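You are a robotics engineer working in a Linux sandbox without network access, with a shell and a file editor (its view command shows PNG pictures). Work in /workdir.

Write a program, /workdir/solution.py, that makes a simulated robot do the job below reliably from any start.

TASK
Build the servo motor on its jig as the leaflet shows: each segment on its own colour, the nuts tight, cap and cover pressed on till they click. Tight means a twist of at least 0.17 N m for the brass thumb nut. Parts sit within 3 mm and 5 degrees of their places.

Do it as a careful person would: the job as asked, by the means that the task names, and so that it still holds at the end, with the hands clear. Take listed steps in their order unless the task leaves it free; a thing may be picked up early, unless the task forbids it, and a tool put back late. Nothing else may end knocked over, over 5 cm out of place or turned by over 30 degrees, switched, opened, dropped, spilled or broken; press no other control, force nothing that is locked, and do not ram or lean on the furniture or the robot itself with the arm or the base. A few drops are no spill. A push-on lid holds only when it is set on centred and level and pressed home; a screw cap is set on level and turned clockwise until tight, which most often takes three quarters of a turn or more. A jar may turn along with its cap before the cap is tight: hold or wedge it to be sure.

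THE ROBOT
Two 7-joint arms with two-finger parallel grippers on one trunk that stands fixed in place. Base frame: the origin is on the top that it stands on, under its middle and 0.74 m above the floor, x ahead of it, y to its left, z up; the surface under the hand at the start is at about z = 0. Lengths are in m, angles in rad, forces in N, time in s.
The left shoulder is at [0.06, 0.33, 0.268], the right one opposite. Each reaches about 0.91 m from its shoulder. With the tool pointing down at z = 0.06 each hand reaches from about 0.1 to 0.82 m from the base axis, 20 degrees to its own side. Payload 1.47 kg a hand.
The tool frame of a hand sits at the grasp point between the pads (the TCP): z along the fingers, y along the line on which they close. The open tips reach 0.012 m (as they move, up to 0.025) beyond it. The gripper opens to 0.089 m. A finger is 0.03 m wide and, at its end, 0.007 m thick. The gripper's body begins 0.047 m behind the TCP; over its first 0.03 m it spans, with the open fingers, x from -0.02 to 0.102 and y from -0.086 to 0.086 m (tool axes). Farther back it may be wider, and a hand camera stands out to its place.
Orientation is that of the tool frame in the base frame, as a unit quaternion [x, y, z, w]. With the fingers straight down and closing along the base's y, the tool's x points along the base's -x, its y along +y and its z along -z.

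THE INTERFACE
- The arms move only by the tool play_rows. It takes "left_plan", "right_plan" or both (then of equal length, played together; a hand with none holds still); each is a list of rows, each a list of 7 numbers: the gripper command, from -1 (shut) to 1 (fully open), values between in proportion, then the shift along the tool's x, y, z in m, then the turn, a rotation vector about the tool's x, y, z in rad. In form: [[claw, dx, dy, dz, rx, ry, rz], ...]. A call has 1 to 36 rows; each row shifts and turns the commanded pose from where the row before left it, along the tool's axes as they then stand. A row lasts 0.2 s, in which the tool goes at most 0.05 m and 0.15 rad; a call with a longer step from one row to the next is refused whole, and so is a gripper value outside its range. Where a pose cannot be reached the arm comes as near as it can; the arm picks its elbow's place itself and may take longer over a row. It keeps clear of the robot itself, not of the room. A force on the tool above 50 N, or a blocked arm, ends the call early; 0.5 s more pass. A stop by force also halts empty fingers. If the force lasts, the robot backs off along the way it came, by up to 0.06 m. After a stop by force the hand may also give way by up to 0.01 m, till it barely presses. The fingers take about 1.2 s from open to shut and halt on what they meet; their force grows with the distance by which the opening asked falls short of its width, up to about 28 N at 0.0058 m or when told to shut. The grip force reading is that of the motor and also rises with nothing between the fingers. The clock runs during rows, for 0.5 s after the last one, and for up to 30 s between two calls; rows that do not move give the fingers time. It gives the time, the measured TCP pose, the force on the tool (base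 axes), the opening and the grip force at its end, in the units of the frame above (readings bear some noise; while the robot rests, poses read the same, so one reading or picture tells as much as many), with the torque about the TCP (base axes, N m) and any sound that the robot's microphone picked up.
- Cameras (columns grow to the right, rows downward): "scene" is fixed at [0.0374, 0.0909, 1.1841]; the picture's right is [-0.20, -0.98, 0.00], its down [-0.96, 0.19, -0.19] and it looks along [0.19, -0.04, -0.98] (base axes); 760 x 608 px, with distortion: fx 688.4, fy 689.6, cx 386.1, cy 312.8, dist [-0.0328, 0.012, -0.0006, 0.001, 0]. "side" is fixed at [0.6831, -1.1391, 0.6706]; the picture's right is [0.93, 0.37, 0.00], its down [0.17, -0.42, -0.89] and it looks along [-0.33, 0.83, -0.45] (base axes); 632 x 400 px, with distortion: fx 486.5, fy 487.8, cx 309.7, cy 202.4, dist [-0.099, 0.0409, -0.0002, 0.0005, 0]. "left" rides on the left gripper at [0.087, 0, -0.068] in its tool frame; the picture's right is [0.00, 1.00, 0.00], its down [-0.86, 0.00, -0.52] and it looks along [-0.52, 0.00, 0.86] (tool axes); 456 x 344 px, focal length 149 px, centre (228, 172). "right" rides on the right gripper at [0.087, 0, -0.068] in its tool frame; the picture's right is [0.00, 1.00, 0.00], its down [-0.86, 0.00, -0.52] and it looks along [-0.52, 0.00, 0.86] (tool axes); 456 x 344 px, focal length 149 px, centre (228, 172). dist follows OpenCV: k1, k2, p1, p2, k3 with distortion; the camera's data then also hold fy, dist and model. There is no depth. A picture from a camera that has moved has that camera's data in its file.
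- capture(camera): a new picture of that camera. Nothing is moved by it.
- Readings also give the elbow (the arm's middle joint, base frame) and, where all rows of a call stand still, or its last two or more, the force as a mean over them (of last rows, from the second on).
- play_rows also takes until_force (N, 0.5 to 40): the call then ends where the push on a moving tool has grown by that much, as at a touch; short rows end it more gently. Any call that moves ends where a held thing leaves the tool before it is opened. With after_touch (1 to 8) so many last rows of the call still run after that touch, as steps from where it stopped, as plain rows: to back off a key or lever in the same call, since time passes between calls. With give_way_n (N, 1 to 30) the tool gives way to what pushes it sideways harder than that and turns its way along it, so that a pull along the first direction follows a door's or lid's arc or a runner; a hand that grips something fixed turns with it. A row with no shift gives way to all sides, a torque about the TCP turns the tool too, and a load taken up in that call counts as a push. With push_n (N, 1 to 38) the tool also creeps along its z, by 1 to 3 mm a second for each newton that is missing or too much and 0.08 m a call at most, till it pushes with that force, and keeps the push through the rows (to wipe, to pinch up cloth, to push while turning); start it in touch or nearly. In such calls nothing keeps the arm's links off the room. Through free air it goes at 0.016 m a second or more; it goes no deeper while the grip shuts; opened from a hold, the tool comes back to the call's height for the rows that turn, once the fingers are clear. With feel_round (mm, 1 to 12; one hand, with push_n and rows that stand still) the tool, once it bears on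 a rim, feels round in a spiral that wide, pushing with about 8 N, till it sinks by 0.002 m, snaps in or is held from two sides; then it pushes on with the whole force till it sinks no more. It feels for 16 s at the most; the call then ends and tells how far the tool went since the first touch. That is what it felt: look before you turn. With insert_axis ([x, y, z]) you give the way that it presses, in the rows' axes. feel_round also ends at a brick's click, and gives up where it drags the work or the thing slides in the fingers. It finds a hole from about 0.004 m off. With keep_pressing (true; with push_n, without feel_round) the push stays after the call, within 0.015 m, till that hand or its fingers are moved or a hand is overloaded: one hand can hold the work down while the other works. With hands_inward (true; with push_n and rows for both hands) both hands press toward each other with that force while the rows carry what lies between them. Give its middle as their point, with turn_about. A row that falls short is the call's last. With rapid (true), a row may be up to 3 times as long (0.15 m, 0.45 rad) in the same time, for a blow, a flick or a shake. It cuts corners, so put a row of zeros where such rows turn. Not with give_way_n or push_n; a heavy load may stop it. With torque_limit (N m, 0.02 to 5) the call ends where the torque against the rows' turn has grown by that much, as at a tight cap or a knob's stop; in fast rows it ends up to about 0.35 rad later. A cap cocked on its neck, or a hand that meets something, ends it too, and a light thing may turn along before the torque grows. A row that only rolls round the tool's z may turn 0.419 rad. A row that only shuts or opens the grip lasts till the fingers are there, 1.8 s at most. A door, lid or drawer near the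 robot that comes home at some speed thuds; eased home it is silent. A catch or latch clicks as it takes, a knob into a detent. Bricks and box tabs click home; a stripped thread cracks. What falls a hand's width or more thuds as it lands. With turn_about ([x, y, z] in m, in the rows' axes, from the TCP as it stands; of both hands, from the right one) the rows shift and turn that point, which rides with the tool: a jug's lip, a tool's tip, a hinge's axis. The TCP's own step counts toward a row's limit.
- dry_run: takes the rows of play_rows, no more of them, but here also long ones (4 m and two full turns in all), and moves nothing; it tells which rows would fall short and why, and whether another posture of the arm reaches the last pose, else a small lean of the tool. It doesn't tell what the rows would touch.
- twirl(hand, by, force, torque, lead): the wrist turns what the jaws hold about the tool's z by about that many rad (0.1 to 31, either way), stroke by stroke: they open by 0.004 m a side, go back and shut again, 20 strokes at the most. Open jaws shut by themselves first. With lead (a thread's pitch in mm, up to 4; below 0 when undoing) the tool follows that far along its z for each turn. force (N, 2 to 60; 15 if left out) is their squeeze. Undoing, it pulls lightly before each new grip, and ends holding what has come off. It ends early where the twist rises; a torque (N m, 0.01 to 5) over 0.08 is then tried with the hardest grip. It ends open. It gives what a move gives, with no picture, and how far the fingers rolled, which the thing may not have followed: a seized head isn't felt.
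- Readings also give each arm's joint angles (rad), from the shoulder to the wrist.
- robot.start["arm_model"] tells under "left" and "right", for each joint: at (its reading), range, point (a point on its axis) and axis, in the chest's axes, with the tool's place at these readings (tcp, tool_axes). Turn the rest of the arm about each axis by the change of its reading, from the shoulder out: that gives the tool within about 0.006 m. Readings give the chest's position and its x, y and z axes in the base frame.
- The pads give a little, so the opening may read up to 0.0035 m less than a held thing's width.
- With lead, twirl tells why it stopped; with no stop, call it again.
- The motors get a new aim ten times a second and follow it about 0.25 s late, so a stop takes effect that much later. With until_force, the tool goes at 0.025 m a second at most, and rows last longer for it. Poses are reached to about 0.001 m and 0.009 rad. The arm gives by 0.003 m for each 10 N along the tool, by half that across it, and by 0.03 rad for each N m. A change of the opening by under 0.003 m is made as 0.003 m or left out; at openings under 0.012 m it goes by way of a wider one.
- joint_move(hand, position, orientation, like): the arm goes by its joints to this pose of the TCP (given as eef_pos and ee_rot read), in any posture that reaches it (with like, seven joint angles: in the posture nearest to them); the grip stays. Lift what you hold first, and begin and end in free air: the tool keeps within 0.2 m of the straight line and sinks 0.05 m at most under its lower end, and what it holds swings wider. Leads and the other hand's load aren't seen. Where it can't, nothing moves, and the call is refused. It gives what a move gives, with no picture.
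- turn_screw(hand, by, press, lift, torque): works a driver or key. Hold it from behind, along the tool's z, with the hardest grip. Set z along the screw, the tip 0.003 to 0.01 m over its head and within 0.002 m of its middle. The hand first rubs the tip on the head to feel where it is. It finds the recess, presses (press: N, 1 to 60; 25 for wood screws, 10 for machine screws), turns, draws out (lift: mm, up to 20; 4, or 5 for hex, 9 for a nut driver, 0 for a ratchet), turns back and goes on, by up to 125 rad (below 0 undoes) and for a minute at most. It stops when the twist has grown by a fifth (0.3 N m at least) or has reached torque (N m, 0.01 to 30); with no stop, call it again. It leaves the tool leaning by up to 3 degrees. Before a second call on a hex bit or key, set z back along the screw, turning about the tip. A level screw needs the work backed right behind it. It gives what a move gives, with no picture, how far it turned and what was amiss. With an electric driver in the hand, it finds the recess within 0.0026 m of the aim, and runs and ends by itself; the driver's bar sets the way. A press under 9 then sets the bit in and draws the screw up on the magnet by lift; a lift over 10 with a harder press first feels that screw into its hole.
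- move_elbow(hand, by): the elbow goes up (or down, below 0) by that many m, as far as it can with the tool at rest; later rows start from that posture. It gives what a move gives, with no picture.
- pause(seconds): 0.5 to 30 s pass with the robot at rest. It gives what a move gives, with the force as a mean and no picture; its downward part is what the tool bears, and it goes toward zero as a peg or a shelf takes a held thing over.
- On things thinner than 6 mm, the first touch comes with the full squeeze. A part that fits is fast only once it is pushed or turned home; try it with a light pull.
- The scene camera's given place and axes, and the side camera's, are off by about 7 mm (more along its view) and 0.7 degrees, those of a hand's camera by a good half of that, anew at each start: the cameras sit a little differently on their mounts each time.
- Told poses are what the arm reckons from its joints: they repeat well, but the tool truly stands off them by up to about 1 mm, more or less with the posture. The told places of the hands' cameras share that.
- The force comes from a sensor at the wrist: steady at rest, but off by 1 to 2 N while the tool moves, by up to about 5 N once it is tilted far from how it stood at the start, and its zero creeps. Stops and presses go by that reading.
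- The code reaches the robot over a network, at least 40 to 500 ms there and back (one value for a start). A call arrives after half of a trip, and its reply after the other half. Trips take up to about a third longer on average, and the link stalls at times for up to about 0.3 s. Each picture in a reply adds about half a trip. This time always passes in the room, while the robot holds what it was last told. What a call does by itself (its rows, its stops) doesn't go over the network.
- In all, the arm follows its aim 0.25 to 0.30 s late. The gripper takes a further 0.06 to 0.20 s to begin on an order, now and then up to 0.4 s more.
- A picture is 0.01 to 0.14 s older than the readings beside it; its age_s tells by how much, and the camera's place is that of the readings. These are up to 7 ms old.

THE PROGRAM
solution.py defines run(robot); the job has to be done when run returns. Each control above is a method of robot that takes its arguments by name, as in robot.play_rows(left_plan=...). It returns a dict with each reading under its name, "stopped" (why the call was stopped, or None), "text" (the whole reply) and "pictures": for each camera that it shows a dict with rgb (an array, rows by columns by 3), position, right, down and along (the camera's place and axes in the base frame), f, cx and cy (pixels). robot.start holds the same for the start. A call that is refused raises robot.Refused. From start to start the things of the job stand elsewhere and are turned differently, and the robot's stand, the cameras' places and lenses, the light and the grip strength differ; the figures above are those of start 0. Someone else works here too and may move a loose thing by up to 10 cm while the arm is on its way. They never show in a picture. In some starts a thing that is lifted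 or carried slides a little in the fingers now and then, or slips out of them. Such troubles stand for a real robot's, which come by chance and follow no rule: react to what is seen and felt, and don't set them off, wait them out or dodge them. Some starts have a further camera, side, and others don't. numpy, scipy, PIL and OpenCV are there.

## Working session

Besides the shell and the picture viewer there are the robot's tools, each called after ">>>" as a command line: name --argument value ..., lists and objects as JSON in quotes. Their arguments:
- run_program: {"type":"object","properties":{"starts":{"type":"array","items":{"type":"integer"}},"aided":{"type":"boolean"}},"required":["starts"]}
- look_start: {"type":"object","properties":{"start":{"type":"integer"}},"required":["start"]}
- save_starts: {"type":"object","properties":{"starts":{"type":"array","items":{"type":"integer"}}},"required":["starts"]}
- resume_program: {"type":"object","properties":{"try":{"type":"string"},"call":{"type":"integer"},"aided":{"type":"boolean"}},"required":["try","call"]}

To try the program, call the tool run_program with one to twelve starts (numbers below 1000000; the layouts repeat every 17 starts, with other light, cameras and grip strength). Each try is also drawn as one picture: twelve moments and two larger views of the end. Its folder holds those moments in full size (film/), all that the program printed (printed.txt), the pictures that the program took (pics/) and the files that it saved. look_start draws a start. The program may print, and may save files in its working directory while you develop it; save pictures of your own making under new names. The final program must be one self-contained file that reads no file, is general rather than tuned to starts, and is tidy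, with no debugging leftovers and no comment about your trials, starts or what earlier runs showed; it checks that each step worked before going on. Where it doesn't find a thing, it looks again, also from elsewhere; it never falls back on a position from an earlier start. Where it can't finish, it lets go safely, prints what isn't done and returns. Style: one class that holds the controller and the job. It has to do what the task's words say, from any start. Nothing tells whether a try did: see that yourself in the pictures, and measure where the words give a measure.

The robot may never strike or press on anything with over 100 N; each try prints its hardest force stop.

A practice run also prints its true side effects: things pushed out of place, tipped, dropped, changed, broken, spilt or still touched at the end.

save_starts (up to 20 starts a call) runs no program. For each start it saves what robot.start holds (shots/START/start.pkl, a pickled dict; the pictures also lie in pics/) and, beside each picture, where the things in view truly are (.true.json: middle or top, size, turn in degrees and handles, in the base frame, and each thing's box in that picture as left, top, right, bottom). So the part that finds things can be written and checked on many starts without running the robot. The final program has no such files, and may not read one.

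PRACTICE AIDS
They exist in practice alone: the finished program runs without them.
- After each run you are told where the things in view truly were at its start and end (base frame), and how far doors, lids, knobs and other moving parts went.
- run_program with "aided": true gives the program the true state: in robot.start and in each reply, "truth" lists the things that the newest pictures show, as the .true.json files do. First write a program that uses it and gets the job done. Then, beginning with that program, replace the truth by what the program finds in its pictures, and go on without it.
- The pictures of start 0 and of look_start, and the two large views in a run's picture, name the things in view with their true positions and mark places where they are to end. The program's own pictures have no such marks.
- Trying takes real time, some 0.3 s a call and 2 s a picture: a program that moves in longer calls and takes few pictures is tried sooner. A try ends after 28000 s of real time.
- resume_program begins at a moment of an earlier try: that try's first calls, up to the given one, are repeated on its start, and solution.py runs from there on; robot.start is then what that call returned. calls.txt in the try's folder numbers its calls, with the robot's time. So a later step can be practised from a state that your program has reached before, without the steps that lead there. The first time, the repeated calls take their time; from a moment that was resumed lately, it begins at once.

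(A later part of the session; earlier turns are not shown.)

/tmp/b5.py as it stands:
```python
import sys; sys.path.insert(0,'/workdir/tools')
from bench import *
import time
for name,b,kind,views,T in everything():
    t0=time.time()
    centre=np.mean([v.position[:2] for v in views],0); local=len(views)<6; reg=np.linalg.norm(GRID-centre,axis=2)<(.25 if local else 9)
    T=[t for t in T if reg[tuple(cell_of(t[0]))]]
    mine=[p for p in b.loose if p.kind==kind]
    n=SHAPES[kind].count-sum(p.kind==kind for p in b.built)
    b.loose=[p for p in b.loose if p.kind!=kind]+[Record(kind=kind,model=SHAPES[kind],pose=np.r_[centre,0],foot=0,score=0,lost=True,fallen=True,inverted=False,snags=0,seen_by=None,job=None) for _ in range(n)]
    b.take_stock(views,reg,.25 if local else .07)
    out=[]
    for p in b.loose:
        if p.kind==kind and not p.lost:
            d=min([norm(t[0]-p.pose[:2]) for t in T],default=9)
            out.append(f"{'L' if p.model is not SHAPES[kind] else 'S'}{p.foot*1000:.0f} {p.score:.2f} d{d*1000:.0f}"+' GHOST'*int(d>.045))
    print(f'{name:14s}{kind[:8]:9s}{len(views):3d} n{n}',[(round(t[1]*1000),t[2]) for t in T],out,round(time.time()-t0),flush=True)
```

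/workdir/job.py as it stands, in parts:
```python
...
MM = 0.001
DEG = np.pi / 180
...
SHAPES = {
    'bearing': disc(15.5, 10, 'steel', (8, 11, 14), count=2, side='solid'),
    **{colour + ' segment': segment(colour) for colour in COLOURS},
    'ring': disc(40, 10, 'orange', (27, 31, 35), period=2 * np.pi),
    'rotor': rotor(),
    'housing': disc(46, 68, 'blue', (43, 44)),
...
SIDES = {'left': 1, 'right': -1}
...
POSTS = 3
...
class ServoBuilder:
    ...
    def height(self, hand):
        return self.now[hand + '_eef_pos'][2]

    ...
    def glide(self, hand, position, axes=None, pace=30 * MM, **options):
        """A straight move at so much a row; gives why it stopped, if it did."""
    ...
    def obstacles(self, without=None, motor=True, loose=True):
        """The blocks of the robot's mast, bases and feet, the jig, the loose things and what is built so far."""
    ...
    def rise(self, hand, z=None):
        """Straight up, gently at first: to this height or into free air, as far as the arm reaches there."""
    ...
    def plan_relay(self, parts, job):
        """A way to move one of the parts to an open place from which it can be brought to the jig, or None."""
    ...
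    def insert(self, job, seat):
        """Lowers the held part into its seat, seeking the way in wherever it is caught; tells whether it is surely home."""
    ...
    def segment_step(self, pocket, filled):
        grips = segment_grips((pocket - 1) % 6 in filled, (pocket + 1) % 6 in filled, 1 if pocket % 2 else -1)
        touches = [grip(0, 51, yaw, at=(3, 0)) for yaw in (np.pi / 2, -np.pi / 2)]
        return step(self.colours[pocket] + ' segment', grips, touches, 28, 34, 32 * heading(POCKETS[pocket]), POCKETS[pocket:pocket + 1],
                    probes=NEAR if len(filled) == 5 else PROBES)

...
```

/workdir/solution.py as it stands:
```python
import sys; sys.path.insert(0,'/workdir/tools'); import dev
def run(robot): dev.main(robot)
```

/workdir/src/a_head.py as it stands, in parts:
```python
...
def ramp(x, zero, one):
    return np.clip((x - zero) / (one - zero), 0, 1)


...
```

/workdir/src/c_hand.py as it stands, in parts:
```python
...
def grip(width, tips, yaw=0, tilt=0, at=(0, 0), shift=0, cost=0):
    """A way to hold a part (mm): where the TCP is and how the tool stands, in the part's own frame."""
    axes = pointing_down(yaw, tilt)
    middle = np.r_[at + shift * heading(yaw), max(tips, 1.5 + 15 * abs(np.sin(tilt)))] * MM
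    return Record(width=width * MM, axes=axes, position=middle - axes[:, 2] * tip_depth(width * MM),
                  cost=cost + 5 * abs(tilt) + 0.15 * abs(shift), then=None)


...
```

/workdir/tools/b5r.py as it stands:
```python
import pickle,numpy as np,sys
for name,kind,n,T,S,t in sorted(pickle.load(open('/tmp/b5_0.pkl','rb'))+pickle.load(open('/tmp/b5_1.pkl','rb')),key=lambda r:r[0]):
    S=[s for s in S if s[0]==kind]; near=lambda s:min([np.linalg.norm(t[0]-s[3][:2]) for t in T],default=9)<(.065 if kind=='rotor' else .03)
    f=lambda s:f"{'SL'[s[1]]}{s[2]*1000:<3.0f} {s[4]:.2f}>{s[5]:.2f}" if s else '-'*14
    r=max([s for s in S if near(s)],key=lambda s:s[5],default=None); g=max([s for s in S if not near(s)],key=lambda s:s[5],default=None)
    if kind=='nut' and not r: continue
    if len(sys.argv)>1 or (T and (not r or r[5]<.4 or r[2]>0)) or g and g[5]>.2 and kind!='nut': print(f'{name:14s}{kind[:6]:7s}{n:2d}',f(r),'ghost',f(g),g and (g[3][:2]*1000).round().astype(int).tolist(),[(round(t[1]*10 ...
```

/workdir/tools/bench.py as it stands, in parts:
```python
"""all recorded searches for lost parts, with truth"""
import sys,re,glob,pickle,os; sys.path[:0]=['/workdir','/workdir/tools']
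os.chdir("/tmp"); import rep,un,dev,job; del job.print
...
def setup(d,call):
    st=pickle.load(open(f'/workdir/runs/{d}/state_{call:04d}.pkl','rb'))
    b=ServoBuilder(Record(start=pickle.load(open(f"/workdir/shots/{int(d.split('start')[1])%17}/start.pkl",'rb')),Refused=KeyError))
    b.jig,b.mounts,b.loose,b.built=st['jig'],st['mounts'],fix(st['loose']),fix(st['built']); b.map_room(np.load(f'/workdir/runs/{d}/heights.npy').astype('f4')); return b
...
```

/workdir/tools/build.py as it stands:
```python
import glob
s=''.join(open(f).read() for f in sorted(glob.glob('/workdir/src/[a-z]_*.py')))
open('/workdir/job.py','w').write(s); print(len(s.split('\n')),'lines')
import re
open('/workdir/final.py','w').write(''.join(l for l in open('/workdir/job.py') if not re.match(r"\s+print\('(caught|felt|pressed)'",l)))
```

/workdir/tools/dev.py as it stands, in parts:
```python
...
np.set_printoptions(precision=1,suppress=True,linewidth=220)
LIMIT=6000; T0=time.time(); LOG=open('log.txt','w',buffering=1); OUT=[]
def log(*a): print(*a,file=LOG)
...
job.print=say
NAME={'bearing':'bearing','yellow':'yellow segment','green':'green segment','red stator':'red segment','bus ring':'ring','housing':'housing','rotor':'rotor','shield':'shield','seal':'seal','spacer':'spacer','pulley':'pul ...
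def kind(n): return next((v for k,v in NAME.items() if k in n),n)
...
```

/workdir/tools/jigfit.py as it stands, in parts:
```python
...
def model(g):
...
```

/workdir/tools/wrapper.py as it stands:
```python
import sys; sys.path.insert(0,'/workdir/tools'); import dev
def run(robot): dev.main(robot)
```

```bash
cd /workdir; python3 - <<'E'
import sys; sys.path.insert(0,'/workdir/tools'); from ed import sub
sub('f', """        blocks, ways = self.obstacles(without=part), []
        for hand, hold, turned in itertools.product(SIDES, tipping_grips""", """        blocks, ways = self.obstacles(without=part), []
        blocks[POSTS:, 4] += 25 * MM * ramp(blocks[POSTS:, 5], 55 * MM, 90 * MM)
        for hand, hold, turned in itertools.product(SIDES, tipping_grips""",
"""        if met or hold.then and self.glide(hand, position, pace=2.5 * MM, until_force=6):
""", """        if met and part.fallen and not hold.then and self.height(hand) < position[2] + 0.35 * min(part.model.top, 20 * MM):
            self.rise(hand, self.height(hand) + 1.5 * MM)
        elif met or hold.then and self.glide(hand, position, pace=2.5 * MM, until_force=6):
""")
E
python3 tools/build.py; cat > /tmp/t1.py <<'E'
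import sys; sys.path.insert(0,'/workdir/tools')
from bench import *
import time
b=setup('055_start6009',2472); b.active='left'
print(b.jig,[ (p.kind,p.pose,p.foot) for p in b.built])
p=[p for p in b.loose if p.kind=='green segment' and p.fallen][0]; p.lost=False; p.pose=np.array([.303,.068,88*DEG]); p.foot=.030; p.model=SHAPES[p.kind].lying; p.snags=0
j=b.segment_step(b.colours.index('green'),[])
for f in (.030,.033):
    p.foot=f; t=time.time(); w=b.plan_relay([p],j); print(w and (w.cost,w.hand,w.grip.width,w.grip.position,w.grip.cost),time.time()-t)
E
python3 /tmp/t1.py; ls runs/055_start6009/*.png | tail -3
```

```text
1645 lines
{'right': array([0.34, 0.05, 0.  ]), 'left': array([ 0.34,  0.05, -0.  ])} [('bearing', array([0.34, 0.05, 2.88]), 0.028), ('yellow segment', array([0.34, 0.02, 4.71]), 0.028), ('green segment', array([0.37, 0.03, 5.76]), 0.028), ('red segment', array([0.37, 0.07, 0.52]), 0.028), ('yellow segment', array([0.34, 0.08, 1.57]), 0.028)]
runs/055_start6009/3166_look.png
runs/055_start6009/3173_look.png
runs/055_start6009/film.pngTraceback (most recent call last):
  File "/tmp/t1.py", line 7, in <module>
    j=b.segment_step(b.colours.index('green'),[])
                     ~~~~~~~~~~~~~~~^^^^^^^^^
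ValueError: 'green' is not in list
```

```bash
cd /workdir; sed -i "s/j=b.segment_step(b.colours.index('green'),\[\])/b.colours=('green',)*6; j=b.segment_step(2,[])/" /tmp/t1.py; python3 /tmp/t1.py | tail -2; python3 - <<'E'
import cv2,numpy as np
a=[cv2.resize(cv2.imread(f'/workdir/runs/055_start6009/{n}_look.png')[40:260,118:338],(480,480),interpolation=cv2.INTER_CUBIC) for n in ('2457','2464')]
cv2.imwrite('/workdir/v/a.png',np.hstack(a))
E
```

```text
(np.float64(11.450067818124975), 'left', np.float64(0.04), array([-0.01,  0.  ,  0.03]), 3.5) 4.05275559425354
(np.float64(11.450067818124975), 'left', np.float64(0.04), array([-0.01,  0.  ,  0.03]), 3.5) 4.97800612449646
```

View /workdir/v/a.png

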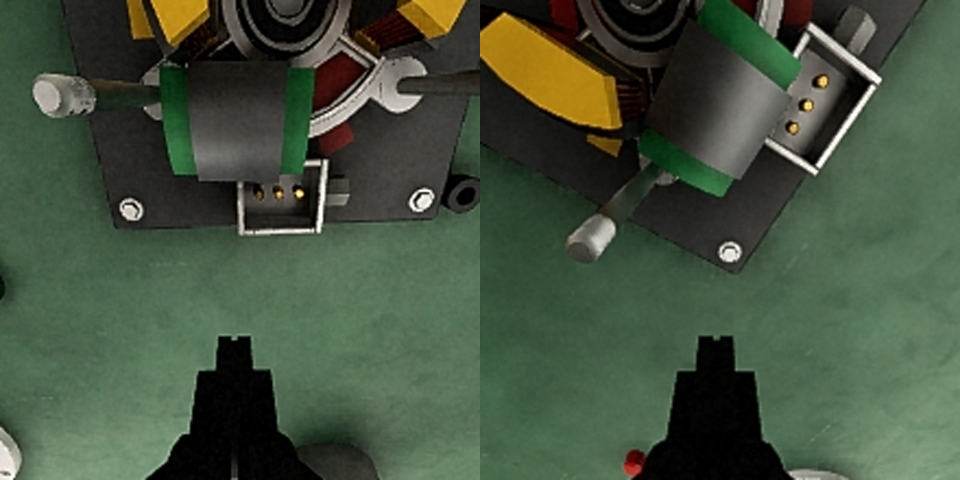

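```bash
cd /workdir; while pgrep -f tools/b5.py >/dev/null; do sleep 5; done; cat /tmp/b0.log /tmp/b1.log | tail; python3 tools/b5r.py | cut -c1-140
```

```text
047_2009_555  nut     5 L0   0.09>0.09 ghost S0   0.85>0.85 [414, -405] [(0, 0)] 4
048_2019_282  yellow  5 L12  0.69>0.57 ghost L12  0.20>0.18 [382, -210] [(7, 110), (0, 0)] 6
048_2019_439  yellow  5 L12  0.67>0.56 ghost L12  0.17>0.15 [389, -199] [(7, 110)] 5
048_2021_415  bearin  5 S0   0.76>0.76 ghost L12  0.42>0.26 [406, -146] [(0, 0)] 4
048_2023_266  yellow  5 S0   0.55>0.28 ghost S0   0.13>0.13 [504, 6] [(-1, 147)] 3
048_2023_292  yellow  5 S0   0.68>0.34 ghost S33  0.12>0.10 [381, 23] [(-1, 143)] 2
048_2023_392  yellow  5 S0   0.69>0.35 ghost S0   0.15>0.08 [674, -211] [(-1, 143)] 1
048_2023_449  yellow 21 S0   0.49>0.25 ghost S0   0.14>0.14 [492, 5] [(-1, 143)] 6
051_2047_249  yellow  5 L0   0.61>0.61 ghost S0   0.38>0.38 [422, -280] [(0, 90)] 4
051_2047_99   bearin  5 S0   0.79>0.79 ghost L12  0.45>0.41 [251, -285] [(0, 0), (0, 0)] 4
055_6001_689  nut     5 L0   0.14>0.11 ghost S0   0.81>0.81 [246, -154] [(0, 0)] 1
055_6006_508  nut     5 L0   0.08>0.08 ghost L0   0.35>0.33 [158, -142] [(0, 0)] 2
055_6007_107  bearin  5 S0   0.77>0.77 ghost L33  0.63>0.26 [284, -40] [(0, 0)] 3
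055_6007_366  ring    5 S0   0.78>0.78 ghost L0   0.26>0.26 [322, 110] [(0, 180)] 1
055_6007_876  pulley  5 S0   0.86>0.86 ghost L12  0.28>0.23 [382, -137] [(0, 0)] 2
055_6009_250  yellow  5 L12  0.53>0.48 ghost L12  0.23>0.20 [414, 68] [(12, 90)] 4
055_6009_370  green   5 L33  0.37>0.23 ghost L12  0.13>0.12 [273, 16] [(19, 113)] 2
055_6009_409  green   5 L33  0.38>0.21 ghost L12  0.13>0.12 [296, 17] [(34, 90)] 2
055_6009_442  green   5 L33  0.34>0.18 ghost L33  0.16>0.13 [300, 20] [(32, 89)] 2
055_6009_502  green  21 L33  0.33>0.17 ghost L33  0.18>0.13 [304, 23] [(32, 89)] 3
055_6009_529  green   5 L33  0.32>0.16 ghost L33  0.17>0.11 [302, 24] [(28, 85)] 1
055_6009_605  green  21 L33  0.29>0.14 ghost L33  0.18>0.11 [304, 26] [(28, 85)] 3
055_6009_632  green   5 L33  0.31>0.15 ghost L33  0.17>0.12 [301, 23] [(28, 84)] 1
055_6009_694  green  21 L33  0.27>0.13 ghost L33  0.19>0.12 [301, 26] [(28, 84)] 3
055_6009_907  green   5 L33  0.36>0.19 ghost L33  0.18>0.11 [301, 25] [(31, 88)] 1
055_6012_327  rotor   5 L0   0.39>0.36 ghost L0   0.40>0.11 [560, -159] [(-9, 90)] 19
055_6012_380  rotor  21 L0   0.47>0.38 ghost L0   0.29>0.22 [74, 405] [(-9, 90)] 27
055_6014_525  bearin  5 S0   0.77>0.73 ghost L33  0.48>0.33 [256, -143] [(0, 0)] 2
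055_6014_551  bearin  5 S0   0.76>0.75 ghost L33  0.51>0.32 [259, -147] [(0, 0)] 2
055_6014_900  nut     5 L0   0.13>0.10 ghost S0   0.76>0.73 [324, 48] [(0, 0)] 2
055_6015_110  bearin  5 S33  0.52>0.28 ghost L0   0.18>0.12 [126, 9] [(34, 0)] 3
055_6015_170  bearin 41 S0   0.81>0.79 ghost L0   0.44>0.21 [-29, -324] [(0, 0), (0, 0), (34, 0)] 8
055_6015_198  bearin 42 S0   0.81>0.79 ghost L0   0.44>0.21 [-29, -324] [(0, 0), (0, 0), (34, 0), (0, 0)] 8
055_6015_210  bearin  5 L33  0.51>0.14 ghost L0   0.20>0.13 [130, 9] [(34, 0)] 3
055_6015_587  bearin  5 -------------- ghost L12  0.43>0.36 [349, -187] [] 3
055_6016_446  rotor  21 L0   0.50>0.50 ghost L0   0.42>0.41 [20, -415] [(-3, 90)] 24
5106_318      yellow  5 S33  0.64>0.46 ghost S0   0.10>0.05 [578, -80] [(28, 25)] 2
5106_398      yellow  5 L12  0.59>0.48 ghost L79  0.28>0.12 [348, -86] [(12, 70)] 3
5106_432      yellow  5 L0   0.68>0.68 ghost L12  0.31>0.24 [352, -125] [(0, 80)] 3
5106_547      yellow  5 L0   0.62>0.62 ghost S12  0.32>0.30 [354, -139] [(0, 90)] 4
5106_564      yellow 21 L0   0.61>0.61 ghost S12  0.30>0.27 [354, -140] [(0, 90)] 6
5113_393      yellow 22 L0   0.65>0.65 ghost S0   0.29>0.29 [420, -58] [(0, 90)] 6
```

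```bash
cd /workdir; python3 tools/build.py; rm -rf src_v8; cp -r src src_v8; cp tools/wrapper.py solution.py; sed -i 's/LIMIT=6000/LIMIT=5400/' tools/dev.py; python3 -m pyflakes final.py 2>/dev/null | head
```

```text
1645 lines
```

>>> run_program --starts '[6019,6020,6021,6022,6025,6027,6028,6034]' --aided true

```text
start 6019: the program ran to its end; ended at 3358 s after 1729 calls; force stops 0; side effects: none; picture: runs/056_start6019/film.png
truly, at the start (base frame, m): motor bearing middle [0.415, 0.511, 0.005], turned 90.0 degrees; motor bearing middle [0.149, 0.433, 0.005], turned 52.0 degrees; yellow stator segment middle [0.256, 0.605, 0.026], turned -27.0 degrees; green stator segment middle [0.319, 0.46, 0.026], turned -93.0 degrees; red stator segment middle [0.386, 0.264, 0.026], turned -166.0 degrees; yellow stator segment middle [0.258, 0.251, 0.026], turned 132.0 degrees; green stator segment middle [0.341, 0.56, 0.026], turned 105.0 degrees; red stator segment middle [0.308, 0.316, 0.026], turned -146.0 degrees; orange bus ring middle [0.583, 0.515, 0.005], turned -129.0 degrees; blue stator housing middle [0.121, -0.12, 0.034], turned -114.0 degrees; servo rotor middle [0.274, -0.052, 0.07], turned -87.0 degrees; front shield middle [0.571, -0.186, 0.014], turned -148.0 degrees; brown lip seal middle [0.247, -0.371, 0.005], turned 78.0 degrees; black shaft spacer middle [0.241, 0.09, 0.005], turned 29.0 degrees; toothed pulley middle [0.365, -0.288, 0.011], turned -151.0 degrees; brass thumb nut middle [0.433, 0.058, 0.007], turned 83.0 degrees
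truly, at the end (base frame, m): motor bearing middle [0.34, 0.15, 0.033], turned 51.0 degrees; motor bearing middle [0.34, 0.15, 0.097], turned -21.0 degrees; yellow stator segment middle [0.34, 0.181, 0.054], turned 89.0 degrees; green stator segment middle [0.367, 0.135, 0.054], turned -31.0 degrees; red stator segment middle [0.367, 0.165, 0.054], turned 30.0 degrees; yellow stator segment middle [0.34, 0.119, 0.054], turned -90.0 degrees; green stator segment middle [0.313, 0.166, 0.054], turned 150.0 degrees; red stator segment middle [0.313, 0.134, 0.054], turned -149.0 degrees; orange bus ring middle [0.34, 0.151, 0.08], turned 156.0 degrees; blue stator housing middle [0.34, 0.15, 0.062], turned -113.0 degrees; servo rotor middle [0.34, 0.149, 0.099], turned -44.0 degrees; front shield middle [0.349, 0.149, 0.106], turned -90.0 degrees; brown lip seal middle [0.247, -0.371, 0.005], turned 78.0 degrees; black shaft spacer middle [0.241, 0.09, 0.005], turned 29.0 degrees; toothed pulley middle [0.365, -0.288, 0.011], turned -151.0 degrees; brass thumb nut middle [0.403, -0.005, 0.026], turned -11.0 degrees
he nut | drag nut right -8.2 | the fingers met something on their way to the nut | drag nut right -8.0 | the fingers met something on their way to the nut | drag nut right -18.0 | the fingers met something on their way to the nut | Not done: nut, seal, spacer, pulley, cover, cap, tightening the nuts
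built 14 calls 1729 sim 3357.7 real 2733

start 6020: the program ran to its end; ended at 2548 s after 1213 calls; force stops 0; side effects: none; picture: runs/056_start6020/film.png
truly, at the start (base frame, m): motor bearing middle [0.484, 0.38, 0.005], turned -80.0 degrees; motor bearing middle [0.327, 0.025, 0.005], turned 163.0 degrees; yellow stator segment middle [0.315, 0.113, 0.026], turned -75.0 degrees; green stator segment middle [0.434, 0.155, 0.026], turned 58.0 degrees; red stator segment middle [0.456, 0.043, 0.026], turned -122.0 degrees; yellow stator segment middle [0.385, 0.006, 0.026], turned 121.0 degrees; green stator segment middle [0.402, 0.329, 0.026], turned -2.0 degrees; red stator segment middle [0.157, 0.081, 0.026], turned 82.0 degrees; orange bus ring middle [0.615, 0.305, 0.005], turned 141.0 degrees; blue stator housing middle [0.397, -0.437, 0.034], turned 170.0 degrees; servo rotor middle [0.295, -0.313, 0.07], turned -175.0 degrees; front shield middle [0.436, -0.573, 0.014], turned 89.0 degrees; brown lip seal middle [0.305, -0.5, 0.005], turned -7.0 degrees; black shaft spacer middle [0.229, -0.229, 0.005], turned 91.0 degrees; toothed pulley middle [0.221, -0.381, 0.011], turned -20.0 degrees; brass thumb nut middle [0.154, -0.161, 0.007], turned 178.0 degrees
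truly, at the end (base frame, m): motor bearing middle [0.34, -0.1, 0.033], turned -44.0 degrees; motor bearing middle [0.339, -0.1, 0.097], turned 152.0 degrees; yellow stator segment middle [0.34, -0.132, 0.054], turned -89.0 degrees; green stator segment middle [0.313, -0.084, 0.054], turned 150.0 degrees; red stator segment middle [0.367, -0.084, 0.054], turned 32.0 degrees; yellow stator segment middle [0.34, -0.069, 0.054], turned 91.0 degrees; green stator segment middle [0.367, -0.116, 0.054], turned -30.0 degrees; red stator segment middle [0.313, -0.115, 0.054], turned -149.0 degrees; orange bus ring middle [0.34, -0.1, 0.08], turned 105.0 degrees; blue stator housing middle [0.34, -0.1, 0.062], turned -131.0 degrees; servo rotor middle [0.34, -0.1, 0.099], turned -128.0 degrees; front shield middle [0.336, -0.107, 0.105], turned 151.0 degrees; brown lip seal middle [0.34, -0.1, 0.119], turned 87.0 degrees; black shaft spacer middle [0.34, -0.1, 0.131], turned 122.0 degrees; toothed pulley middle [0.34, -0.1, 0.147], turned 36.0 degrees; brass thumb nut middle [0.313, -0.147, 0.112], turned 145.0 degrees
> [-168.5 -301.3    7. ] tilt 0 | [put down nut] | [put down nut] | pressed 0.1 | [over pulley [ 1.1 -0.5  2.1] tilt 1] | TEST DROP | SLIP cover after 15s foot 43 d_jig 137 | SLIP cap after 10s foot 167 d_jig 108 | [put down cap] | [put down cap] | [put down cap] | [put down cap] | pressed True -0.7
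built 20 calls 1213 sim 2547.5 real 2313

start 6021: the program ran to its end; ended at 4212 s after 1576 calls; force stops 0; side effects: none; picture: runs/056_start6021/film.png
truly, at the start (base frame, m): motor bearing middle [0.431, 0.144, 0.005], turned 0.0 degrees; motor bearing middle [0.163, 0.236, 0.005], turned -167.0 degrees; yellow stator segment middle [0.325, -0.006, 0.026], turned 120.0 degrees; green stator segment middle [0.079, 0.139, 0.026], turned 47.0 degrees; red stator segment middle [0.626, 0.297, 0.026], turned -114.0 degrees; yellow stator segment middle [0.137, -0.096, 0.026], turned -169.0 degrees; green stator segment middle [0.287, 0.052, 0.026], turned -25.0 degrees; red stator segment middle [0.434, -0.004, 0.026], turned -159.0 degrees; orange bus ring middle [0.317, 0.163, 0.005], turned -6.0 degrees; blue stator housing middle [0.448, -0.464, 0.034], turned -68.0 degrees; servo rotor middle [0.3, -0.512, 0.07], turned 10.0 degrees; front shield middle [0.391, -0.624, 0.014], turned -24.0 degrees; brown lip seal middle [0.194, -0.125, 0.005], turned 18.0 degrees; black shaft spacer middle [0.323, -0.249, 0.005], turned 143.0 degrees; toothed pulley middle [0.24, -0.35, 0.011], turned 11.0 degrees; brass thumb nut middle [0.312, -0.294, 0.007], turned -2.0 degrees
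truly, at the end (base frame, m): motor bearing middle [0.34, -0.15, 0.033], turned 54.0 degrees; motor bearing middle [0.34, -0.15, 0.097], turned -90.0 degrees; yellow stator segment middle [0.34, -0.119, 0.054], turned 89.0 degrees; red stator segment middle [0.367, -0.134, 0.054], turned 31.0 degrees; yellow stator segment middle [0.339, -0.182, 0.054], turned -91.0 degrees; green stator segment middle [0.313, -0.134, 0.054], turned 149.0 degrees; red stator segment middle [0.176, -0.248, 0.009], turned -24.0 degrees; orange bus ring middle [0.34, -0.151, 0.08], turned -36.0 degrees; blue stator housing middle [0.34, -0.15, 0.062], turned -9.0 degrees; servo rotor middle [0.34, -0.15, 0.099], turned 69.0 degrees; front shield middle [0.336, -0.143, 0.105], turned 29.0 degrees; brown lip seal middle [0.34, -0.15, 0.119], turned 6.0 degrees; toothed pulley middle [0.34, -0.15, 0.147], turned 45.0 degrees; brass thumb nut middle [0.313, -0.103, 0.112], turned 66.0 degrees; brass thumb nut middle [0.394, -0.15, 0.112], turned 128.0 degrees; brass thumb nut middle [0.313, -0.197, 0.112], turned 5.0 degrees
] | SLIP seal after 9s foot 102 d_jig 120 | -> [-13.6   2.    5. ] tilt 0 | pressed True -0.1 | TEST DROP | SLIP cap after 15s foot 182 d_jig 68 | [put down cap] | [put down cap] | [put down cap] | [put down cap] | [put down cap] | [put down cap] | [put down cap] | [put down cap] | pressed True -0.8
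built 20 calls 1576 sim 4212.0 real 3782

start 6022: the program ran to its end; ended at 2302 s after 885 calls; force stops 0; side effects: none; picture: runs/056_start6022/film.png
truly, at the start (base frame, m): motor bearing middle [0.167, -0.233, 0.005], turned -167.0 degrees; motor bearing middle [0.298, -0.307, 0.005], turned -131.0 degrees; yellow stator segment middle [0.232, -0.075, 0.026], turned -77.0 degrees; green stator segment middle [0.367, -0.323, 0.026], turned 170.0 degrees; red stator segment middle [0.346, 0.259, 0.026], turned 37.0 degrees; yellow stator segment middle [0.266, 0.012, 0.026], turned 158.0 degrees; green stator segment middle [0.281, -0.137, 0.026], turned -7.0 degrees; red stator segment middle [0.288, 0.078, 0.026], turned -152.0 degrees; orange bus ring middle [0.114, 0.183, 0.005], turned 29.0 degrees; blue stator housing middle [0.666, -0.354, 0.034], turned -44.0 degrees; servo rotor middle [0.779, -0.413, 0.07], turned 80.0 degrees; front shield middle [0.687, -0.62, 0.014], turned -158.0 degrees; brown lip seal middle [0.594, -0.564, 0.005], turned 151.0 degrees; black shaft spacer middle [0.359, -0.447, 0.005], turned 10.0 degrees; toothed pulley middle [0.427, -0.559, 0.011], turned 103.0 degrees; brass thumb nut middle [0.511, -0.331, 0.007], turned -120.0 degrees
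truly, at the end (base frame, m): motor bearing middle [0.417, -0.219, 0.097], turned 174.0 degrees; motor bearing middle [0.417, -0.219, 0.033], turned -97.0 degrees; yellow stator segment middle [0.439, -0.241, 0.054], turned -45.0 degrees; green stator segment middle [0.447, -0.211, 0.054], turned 15.0 degrees; red stator segment middle [0.425, -0.188, 0.054], turned 76.0 degrees; yellow stator segment middle [0.395, -0.197, 0.054], turned 134.0 degrees; green stator segment middle [0.387, -0.227, 0.054], turned -165.0 degrees; red stator segment middle [0.409, -0.249, 0.054], turned -104.0 degrees; orange bus ring middle [0.418, -0.219, 0.08], turned -90.0 degrees; blue stator housing middle [0.417, -0.219, 0.062], turned -67.0 degrees; servo rotor middle [0.417, -0.219, 0.099], turned -111.0 degrees; front shield middle [0.42, -0.227, 0.105], turned -164.0 degrees; brown lip seal middle [0.417, -0.219, 0.119], turned 128.0 degrees; black shaft spacer middle [0.417, -0.218, 0.131], turned 45.0 degrees; toothed pulley middle [0.417, -0.218, 0.147], turned 152.0 degrees; brass thumb nut middle [0.455, -0.181, 0.112], turned -113.0 degrees
IP nut after 13s foot 14 d_jig 148 | -> [142.7 -67.  113. ] tilt 0 | TEST DROP | SLIP seal after 14s foot 182 d_jig 89 | -> [ 8.5 43.3 17. ] tilt 0 | [put down seal] | SLIP seal after 6s foot 7 d_jig 242 | -> [ 0.6 -0.6  5. ] tilt 0 | pressed -0.3 | TEST DROP | SLIP cover after 14s foot 22 d_jig 142
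built 20 calls 885 sim 2302.0 real 2150

start 6025: the program ran to its end; ended at 2455 s after 915 calls; force stops 0; side effects: none; picture: runs/056_start6025/film.png
truly, at the start (base frame, m): motor bearing middle [0.363, -0.122, 0.005], turned -96.0 degrees; motor bearing middle [0.181, -0.057, 0.005], turned -23.0 degrees; yellow stator segment middle [0.264, 0.297, 0.026], turned 68.0 degrees; green stator segment middle [0.255, -0.08, 0.026], turned 5.0 degrees; red stator segment middle [0.293, 0.159, 0.026], turned -18.0 degrees; yellow stator segment middle [0.437, -0.18, 0.026], turned 167.0 degrees; green stator segment middle [0.34, -0.055, 0.026], turned 33.0 degrees; red stator segment middle [0.199, -0.25, 0.026], turned -99.0 degrees; orange bus ring middle [0.474, 0.098, 0.005], turned -50.0 degrees; blue stator housing middle [0.214, -0.446, 0.034], turned -51.0 degrees; servo rotor middle [0.346, -0.581, 0.07], turned 140.0 degrees; front shield middle [0.485, -0.609, 0.014], turned -1.0 degrees; brown lip seal middle [0.281, -0.348, 0.005], turned -128.0 degrees; black shaft spacer middle [0.151, -0.703, 0.005], turned 81.0 degrees; toothed pulley middle [0.373, -0.759, 0.011], turned 178.0 degrees; brass thumb nut middle [0.235, -0.639, 0.007], turned 48.0 degrees
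truly, at the end (base frame, m): motor bearing middle [0.34, -0.25, 0.097], turned 150.0 degrees; motor bearing middle [0.34, -0.25, 0.033], turned -53.0 degrees; yellow stator segment middle [0.34, -0.281, 0.054], turned -90.0 degrees; green stator segment middle [0.367, -0.266, 0.054], turned -29.0 degrees; red stator segment middle [0.312, -0.266, 0.054], turned -149.0 degrees; yellow stator segment middle [0.34, -0.219, 0.054], turned 89.0 degrees; green stator segment middle [0.313, -0.234, 0.054], turned 151.0 degrees; red stator segment middle [0.367, -0.234, 0.054], turned 31.0 degrees; orange bus ring middle [0.34, -0.25, 0.08], turned -95.0 degrees; blue stator housing middle [0.34, -0.25, 0.062], turned -87.0 degrees; servo rotor middle [0.34, -0.25, 0.099], turned -159.0 degrees; front shield middle [0.336, -0.243, 0.105], turned 31.0 degrees; black shaft spacer middle [0.34, -0.25, 0.131], turned 170.0 degrees; toothed pulley middle [0.34, -0.25, 0.147], turned -103.0 degrees; brass thumb nut middle [0.394, -0.25, 0.112], turned 118.0 degrees; brass thumb nut middle [0.313, -0.203, 0.112], turned -24.0 degrees
6 26. ] tilt 9 | TEST DROP | SLIP bearing after 11s foot 171 d_jig 113 | -> [7.3 1.2 5. ] tilt 0 | TEST DROP | SLIP pulley after 15s foot 84 d_jig 137 | -> [ 0.5  0.6 11. ] tilt 0 | [put down cover] | TEST DROP | SLIP cap after 13s foot 182 d_jig 26 | [put down cap] | [put down cap] | [put down cap]
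built 20 calls 915 sim 2454.4 real 2264

start 6027: the program ran to its end; ended at 3326 s after 1918 calls; force stops 0; side effects: none; picture: runs/056_start6027/film.png
truly, at the start (base frame, m): motor bearing middle [0.242, -0.107, 0.005], turned -3.0 degrees; motor bearing middle [0.409, 0.101, 0.005], turned -56.0 degrees; yellow stator segment middle [0.581, 0.128, 0.026], turned -137.0 degrees; green stator segment middle [0.135, 0.037, 0.026], turned 17.0 degrees; red stator segment middle [0.119, 0.1, 0.026], turned 88.0 degrees; yellow stator segment middle [0.239, 0.052, 0.026], turned 109.0 degrees; green stator segment middle [0.392, -0.134, 0.026], turned 150.0 degrees; red stator segment middle [0.344, 0.103, 0.026], turned -65.0 degrees; orange bus ring middle [0.224, 0.234, 0.005], turned 3.0 degrees; blue stator housing middle [0.199, -0.448, 0.034], turned -110.0 degrees; servo rotor middle [0.355, -0.404, 0.07], turned -113.0 degrees; front shield middle [0.479, -0.612, 0.014], turned -171.0 degrees; brown lip seal middle [0.194, -0.272, 0.005], turned 31.0 degrees; black shaft spacer middle [0.42, -0.5, 0.005], turned -119.0 degrees; toothed pulley middle [0.334, -0.531, 0.011], turned -53.0 degrees; brass thumb nut middle [0.342, -0.469, 0.007], turned -132.0 degrees
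truly, at the end (base frame, m): motor bearing middle [0.242, -0.107, 0.005], turned -3.0 degrees; motor bearing middle [0.34, -0.25, 0.033], turned -130.0 degrees; yellow stator segment middle [0.34, -0.291, 0.054], turned -90.0 degrees; green stator segment middle [0.367, -0.266, 0.054], turned -30.0 degrees; red stator segment middle [0.367, -0.234, 0.054], turned 31.0 degrees; yellow stator segment middle [0.341, -0.208, 0.054], turned 90.0 degrees; green stator segment middle [0.313, -0.234, 0.054], turned 149.0 degrees; red stator segment middle [0.313, -0.266, 0.054], turned -149.0 degrees; orange bus ring middle [0.373, -0.185, 0.049], turned 113.0 degrees; blue stator housing middle [0.182, -0.585, 0.034], turned 127.0 degrees; servo rotor middle [0.34, -0.25, 0.099], turned -125.0 degrees; front shield middle [0.479, -0.612, 0.014], turned -171.0 degrees; brown lip seal middle [0.194, -0.272, 0.005], turned 31.0 degrees; black shaft spacer middle [0.42, -0.5, 0.005], turned -119.0 degrees; toothed pulley middle [0.334, -0.531, 0.011], turned -53.0 degrees; brass thumb nut middle [0.342, -0.469, 0.007], turned -132.0 degrees
put down housing] | the housing does not go into its place | [put down housing] | the housing does not go into its place | [put down housing] | the housing does not go into its place | Not done: bearing, housing, shield, nut, seal, spacer, pulley, cover, cap, tightening the nuts | [put down housing]
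built 9 calls 1918 sim 3325.5 real 2765

start 6028: the program ran to its end; ended at 3580 s after 1829 calls; force stops 0; side effects: none; picture: runs/056_start6028/film.png
truly, at the start (base frame, m): motor bearing middle [0.407, 0.021, 0.005], turned -63.0 degrees; motor bearing middle [0.083, -0.063, 0.005], turned -129.0 degrees; yellow stator segment middle [0.306, 0.001, 0.026], turned 96.0 degrees; green stator segment middle [0.191, -0.115, 0.026], turned 174.0 degrees; red stator segment middle [0.2, 0.095, 0.026], turned 165.0 degrees; yellow stator segment middle [0.232, 0.344, 0.026], turned -80.0 degrees; green stator segment middle [0.178, 0.207, 0.026], turned -4.0 degrees; red stator segment middle [0.26, 0.261, 0.026], turned 41.0 degrees; orange bus ring middle [0.294, 0.124, 0.005], turned 145.0 degrees; blue stator housing middle [0.106, -0.542, 0.034], turned -34.0 degrees; servo rotor middle [0.385, -0.13, 0.07], turned -141.0 degrees; front shield middle [0.422, -0.55, 0.014], turned 165.0 degrees; brown lip seal middle [0.139, -0.13, 0.005], turned 32.0 degrees; black shaft spacer middle [0.185, -0.393, 0.005], turned -119.0 degrees; toothed pulley middle [0.386, -0.431, 0.011], turned 89.0 degrees; brass thumb nut middle [0.14, -0.041, 0.007], turned -79.0 degrees
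truly, at the end (base frame, m): motor bearing middle [0.29, -0.15, 0.033], turned -108.0 degrees; motor bearing middle [0.29, -0.15, 0.097], turned -98.0 degrees; yellow stator segment middle [0.29, -0.119, 0.054], turned 90.0 degrees; green stator segment middle [0.317, -0.166, 0.054], turned -29.0 degrees; red stator segment middle [0.317, -0.135, 0.054], turned 31.0 degrees; yellow stator segment middle [0.29, -0.181, 0.054], turned -90.0 degrees; green stator segment middle [0.263, -0.135, 0.054], turned 149.0 degrees; red stator segment middle [0.263, -0.166, 0.054], turned -149.0 degrees; orange bus ring middle [0.29, -0.15, 0.08], turned -5.0 degrees; blue stator housing middle [0.29, -0.15, 0.062], turned -157.0 degrees; servo rotor middle [0.29, -0.15, 0.099], turned 40.0 degrees; front shield middle [0.298, -0.15, 0.105], turned -89.0 degrees; brown lip seal middle [0.29, -0.15, 0.119], turned 1.0 degrees; black shaft spacer middle [0.099, -0.405, 0.005], turned -123.0 degrees; toothed pulley middle [0.386, -0.431, 0.011], turned 89.0 degrees; brass thumb nut middle [0.263, -0.103, 0.112], turned -57.0 degrees
the spacer is no longer where it was seen | the spacer is no longer where it was seen | the spacer is no longer where it was seen | the spacer is no longer where it was seen | the spacer is no longer where it was seen | the spacer is no longer where it was seen | Not done: spacer, pulley, cover, cap
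built 16 calls 1829 sim 3579.9 real 2972

start 6034: the program ran to its end; ended at 2369 s after 968 calls; force stops 1, the hardest at 50 N; side effects: none; picture: runs/056_start6034/film.png
truly, at the start (base frame, m): motor bearing middle [0.583, 0.27, 0.005], turned -107.0 degrees; motor bearing middle [0.222, 0.08, 0.005], turned -29.0 degrees; yellow stator segment middle [0.172, 0.345, 0.026], turned 131.0 degrees; green stator segment middle [0.297, -0.226, 0.026], turned -57.0 degrees; red stator segment middle [0.386, 0.201, 0.026], turned -26.0 degrees; yellow stator segment middle [0.577, 0.14, 0.026], turned 153.0 degrees; green stator segment middle [0.444, 0.176, 0.026], turned -47.0 degrees; red stator segment middle [0.336, 0.035, 0.026], turned 87.0 degrees; orange bus ring middle [0.374, 0.356, 0.005], turned 176.0 degrees; blue stator housing middle [0.416, -0.362, 0.034], turned -85.0 degrees; servo rotor middle [0.188, -0.306, 0.07], turned -35.0 degrees; front shield middle [0.321, -0.642, 0.014], turned 165.0 degrees; brown lip seal middle [0.242, -0.439, 0.005], turned 160.0 degrees; black shaft spacer middle [0.288, -0.435, 0.005], turned -179.0 degrees; toothed pulley middle [0.504, -0.472, 0.011], turned 62.0 degrees; brass thumb nut middle [0.508, -0.404, 0.007], turned -32.0 degrees
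truly, at the end (base frame, m): motor bearing middle [0.34, -0.1, 0.097], turned 113.0 degrees; motor bearing middle [0.34, -0.1, 0.033], turned 16.0 degrees; yellow stator segment middle [0.34, -0.069, 0.054], turned 91.0 degrees; green stator segment middle [0.368, -0.116, 0.054], turned -29.0 degrees; red stator segment middle [0.313, -0.116, 0.054], turned -149.0 degrees; green stator segment middle [0.313, -0.085, 0.054], turned 150.0 degrees; red stator segment middle [0.367, -0.084, 0.054], turned 30.0 degrees; orange bus ring middle [0.34, -0.1, 0.08], turned 41.0 degrees; blue stator housing middle [0.34, -0.1, 0.062], turned -39.0 degrees; servo rotor middle [0.34, -0.1, 0.099], turned -4.0 degrees; front shield middle [0.349, -0.1, 0.105], turned -89.0 degrees; brown lip seal middle [0.34, -0.1, 0.119], turned -123.0 degrees; black shaft spacer middle [0.34, -0.1, 0.131], turned -104.0 degrees; toothed pulley middle [0.34, -0.1, 0.147], turned 122.0 degrees; brass thumb nut middle [0.313, -0.053, 0.112], turned 66.0 degrees; brass thumb nut middle [0.394, -0.1, 0.112], turned -25.0 degrees
oot 182 d_jig 68 | -> [15.2 33.9 11. ] tilt 22 | [over bearing [-0.4 -0.2 -5.8] tilt 22] | the bearing slid off its place | [put down bearing] | TEST DROP | SLIP nut after 13s foot 23 d_jig 126 | -> [  52.1 -254.7    7. ] tilt 0 | pressed True -0.4 | TEST DROP | SLIP cap after 11s foot 155 d_jig 112
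built 20 calls 968 sim 2368.9 real 2222
```

```bash
cd /workdir; cat tools/tr.sh; grep -n "red segment\|STEP ring\|hemmed\|TEST DROP" runs/056_start6021/log.txt | cut -c1-170 | head -50
```

```text
#!/bin/sh
# troubles of a run
grep -a -n '^##' runs/$1/log.txt | grep -av 'inspect\|inhand\|## done\|slipped out' | sed 's/  */ /g; s/array//g; s/## //; s/gripcost/g/' | cut -c1-${W:-170}
171:## ==== STEP red segment call 150
175:## inspect red segment left shift [-2.2 -2.6] err [-0.2 -0.6] 0.3 0
176:## take red segment left cost 0.1 gripcost 0.0 seat [ 311.8 -166.4  569.8]
183:## grasp red segment inhand err [-0.5 -0.  -0.5] tilt 0
189:## TEST DROP
191:## SLIP red segment after 16s foot 130 d_jig 120
194:## the red segment slipped out of the fingers
195:## ==== STEP red segment call 166
209:## stock 5 [('red segment', '', [625.0, 300.0], 0, np.float64(0.67), ''), ('red segment', 'L', [249.0, -253.0], 0, np.float64(0.55), '')] 3
216:## fallen red segment call 185 lying [ 248.7 -249.6  123.9] foot 0  true (array([ 246., -250.,   14.]), 90, -141.0)
217:## drag red segment right 22.4
225:## stock 0 [('red segment', '', [625.0, 300.0], 0, np.float64(0.67), ''), ('red segment', 'L', [197.0, -280.0], 0, np.float64(0.55), 'LOST')] 1
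232:## inspect red segment left shift [ 0.3 -3.3] err [-0.7  0.2] -0.5 0
233:## take red segment left cost 2.0 gripcost 0.0 seat [ 311.8 -166.4  569.8]
240:## grasp red segment inhand err [ 0.7  0.2 -0.5] tilt 0
244:## SLIP red segment after 7s foot 24 d_jig 532
247:## the red segment slipped out of the fingers
248:## ==== STEP red segment call 207
249:## stock 0 [('red segment', 'L', [197.0, -280.0], 0, np.float64(0.55), 'LOST'), ('red segment', '', [624.0, 298.0], 24, np.float64(0.67), 'LOST')] 1
262:## stock 5 [('red segment', 'L', [197.0, -280.0], 0, np.float64(0.55), 'LOST'), ('red segment', '', [625.0, 297.0], 0, np.float64(0.82), '')] 1
266:## fallen red segment call 222 upright [625.8 296.  244.4] foot 0  true (array([626., 297.,  26.]), 0, -116.0)
267:## take red segment left cost 4.0 gripcost 0.0 seat [ 311.8 -166.4  569.8]
277:## SLIP red segment after 15s foot 85 d_jig 127
280:## the red segment slipped out of the fingers
281:## ==== STEP red segment call 232
282:## stock 0 [('red segment', 'L', [197.0, -280.0], 0, np.float64(0.55), 'LOST'), ('red segment', '', [280.0, -34.0], 85, np.float64(0.82), 'LOST')] 1
297:## stock 5 [('red segment', 'L', [283.0, -32.0], 0, np.float64(0.71), ''), ('red segment', 'L', [188.0, -274.0], 0, np.float64(0.31), '')] 3
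305:## fallen red segment call 253 lying [285.  -30.6  24.9] foot 0  true (array([284., -32.,   9.]), 90, 116.0)
306:## take red segment right cost 4.3 gripcost 0.9 seat [309.  24.  45.]
327:## fallen red segment call 273 lying [ 189.9 -280.9  153.6] foot 0  true (array([ 186., -288.,    9.]), 90, -28.0)
328:## take red segment right cost 7.6 gripcost 2.5 seat [414.  66. 225.]
334:## the fingers met something on their way to the red segment
337:## ==== STEP red segment call 280
342:## fallen red segment call 284 lying [ 188.  -284.   153.4] foot 0  true (array([ 187., -285.,    9.]), 90, -27.0)
343:## drag red segment right -17.6
352:## stock 0 [('red segment', 'L', [172.0, -226.0], 0, np.float64(0.31), 'LOST'), ('red segment', 'L', [309.0, 24.0], 0, np.float64(0.71), '')] 1
360:## fallen red segment call 298 lying [308.1  22.8  46.1] foot 0  true (array([309.,  23.,   9.]), 90, 135.0)
361:## take red segment left cost 0.3 gripcost 4.8 seat [308.1  22.8  46.1]
369:## tip red segment left 0.3 [0.031, 0.478, 0.415, 2.311, 0.88, 0.993, -2.623]
382:## stock 0 [('red segment', 'L', [172.0, -226.0], 0, np.float64(0.31), 'LOST'), ('red segment', '', [308.0, 23.0], 0, np.float64(0.71), '')] 1
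390:## fallen red segment call 323 upright [312.9  24.6  62.1] foot 0  true (array([312.,  24.,  26.]), 180, 63.0)
391:## take red segment right cost 0.3 gripcost 0.0 seat [ 312.9 -165.8  569.5]
404:## over red segment inhand err [ 0.6 -0.2 -0.2] tilt 179
405:## caught red segment 60.3
409:## hemmed False
410:## the red segment does not go into its place
422:## ==== STEP red segment call 349
423:## stock 0 [('red segment', 'L', [172.0, -226.0], 0, np.float64(0.31), 'LOST'), ('red segment', '', [309.0, 24.0], 0, np.float64(0.71), '')] 1
427:## fallen red segment call 352 upright [309.4  25.3 149.4] foot 0  true (array([309.,  25.,  26.]), 180, 150.0)
428:## take red segment right cost 2.2 gripcost 0.0 seat [ 312.9 -165.8  569.5]
```

```bash
cd /workdir; W=150 sh tools/tr.sh 056_start6021 | awk -F: '$1>428' | head -50; sed -n 404,410p runs/056_start6021/log.txt | cut -c1-150;  sed -n 218,225p runs/056_start6021/log.txt | cut -c1-150; grep -a "## jig" runs/056_start6021/log.txt | cut -c1-100
```

```text
448:==== STEP yellow segment call 369
453:take yellow segment right cost 1.1 g 0.0 seat [ 340.5 -182. 629.5]
466:TEST DROP
468:SLIP yellow segment after 16s foot 132 d_jig 30
470:-> [-2.9 60.6 54. ] tilt 0
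472:==== STEP yellow segment call 385
482:felt yellow segment -3.5
483:the yellow segment is not in its place
486:==== STEP yellow segment call 396
505:stock 5 [('yellow segment', 'L', [452.0, -276.0], 0, np.float64(0.61), ''), ('red segment', 'L', [298.0, -261.0], 0, np.float64(0.54), '')] 8
509:fallen yellow segment call 417 lying [ 451.7 -277.8 23.7] foot 0 true (([ 451., -277., 9.]), 90, -67.0)
510:take yellow segment right cost 10.1 g 1.0 seat [309. 24. 225.]
534:fallen yellow segment call 440 lying [307.3 24.3 45. ] foot 0 true (([308., 25., 9.]), 90, -44.0)
535:take yellow segment left cost 0.3 g 4.8 seat [307.3 24.3 45. ]
543:tip yellow segment left 0.3 [0.044, 0.478, 0.405, 2.3, 0.864, 1.009, -2.623]
559:fallen yellow segment call 461 upright [309.1 28. 28.2] foot 0 true (([309., 28., 26.]), 180, 28.0)
560:take yellow segment left cost 0.2 g 0.0 seat [ 339.4 -182.5 629.8]
580:==== STEP green segment call 478
585:take green segment left cost 4.2 g 0.0 seat [ 367.2 -166.6 689.8]
605:caught green segment 33.3
609:hemmed False
613:caught green segment 33.3
617:caught green segment 33.8
621:caught green segment 33.8
625:caught green segment 33.0
629:caught green segment 33.7
638:==== STEP red segment call 523
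645:fallen red segment call 529 lying [ 300. -262.9 157.5] foot 0 true (([ 299., -264., 9.]), 90, 69.0)
646:take red segment right cost 15.4 g 2.5 seat [393. 45. 45.]
675:fallen red segment call 557 lying [391.7 45.7 45.4] foot 0 true (([392., 47., 9.]), 90, -44.0)
676:take red segment left cost 1.8 g 3.1 seat [391.7 45.7 225.4]
684:tip red segment left 1.8 [1.145, 0.365, -0.199, 2.264, -0.78, 0.805, -0.761]
704:fallen red segment call 582 upright [389.5 44.3 242.7] foot 0 true (([388., 45., 26.]), 0, -116.0)
705:take red segment right cost 0.6 g 0.3 seat [ 368.6 -134.3 389.5]
721:caught red segment 33.7
725:caught red segment 33.7
729:caught red segment 34.2
733:caught red segment 34.4
737:caught red segment 34.1
741:caught red segment 34.2
745:caught red segment 32.6
746:the red segment does not go into its place
757:==== STEP red segment call 624
765:fallen red segment call 631 upright [307.1 23. 326.5] foot 0 true (([308., 24., 26.]), 0, -33.0)
766:take red segment left cost 0.4 g 0.3 seat [ 367.3 -134.6 389.8]
786:==== STEP ring call 648
791:take ring left cost 0.0 g 0.0 seat [ 339.6 -150.5 479.8]
808:caught ring 78.0
812:caught ring 78.1
816:caught ring 78.3
## over red segment inhand err [ 0.6 -0.2 -0.2] tilt 179
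## caught red segment 60.3
336 t=775 play_ r [ 315.4 -169.6  120.2] y=-60 w=17.9 F=[-0.4, 0.0, -1.4]   [517] 
337 t=778 play_ r [ 312.1 -171.6  119.8] y=-60 w=17.9 F=[-0.7, 0.1, -1.3] {'until_force': 3.5}  [519] 
338 t=779 play_ r [ 315.8 -169.6  120.3] y=-60 w=17.9 F=[-0.8, 0.0, -1.2]   [520] 
## hemmed False
## the red segment does not go into its place
##   from [ 248.7 -249.6] to [ 196.7 -279.6]
186 t=403 play_ r [ 295.5 -322.8   73.1] y=-56 w=0.0 F=[-0.2, 0.1, 0.1]   [281] 
187 t=405 play_ r [ 295.4 -323.   103.8] y=-56 w=0.0 F=[-0.4, 0.1, 0.0]   [281] 
188 t=409 joint r [ 256.1 -251.1  103.5] y=169 w=0.0 F=[-0.1, 0.0, 0.0]  [0.3, -0.5, -0.0, 2.9, 0.1, 1.0, 0.4] [284] 
189 t=415 play_ r [ 256.  -250.7   42.4] y=169 w=0.0 F=[-0.3, 0.0, 0.4] {'until_force': 6}  [287] row 27: TOUCH
190 t=420 play_ r [ 204.8 -281.2   42.2] y=169 w=0.0 F=[0.7, 1.1, 3.1] {'push_n': 5, 'until_force': 15}  [290] 
191 t=422 play_ r [ 203.2 -281.2   47.5] y=169 w=0.0 F=[-0.5, 0.0, -0.1]   [292] 
## stock 0 [('red segment', '', [625.0, 300.0], 0, np.float64(0.67), ''), ('red segment', 'L', [197.0, -280.0], 0, np.float64(0.55), 'LOST')] 1
## jig {'right': array([ 340.7, -150.1,  359.5]), 'left': array([ 339.6, -150.5,  359.8])} {'left': 
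```

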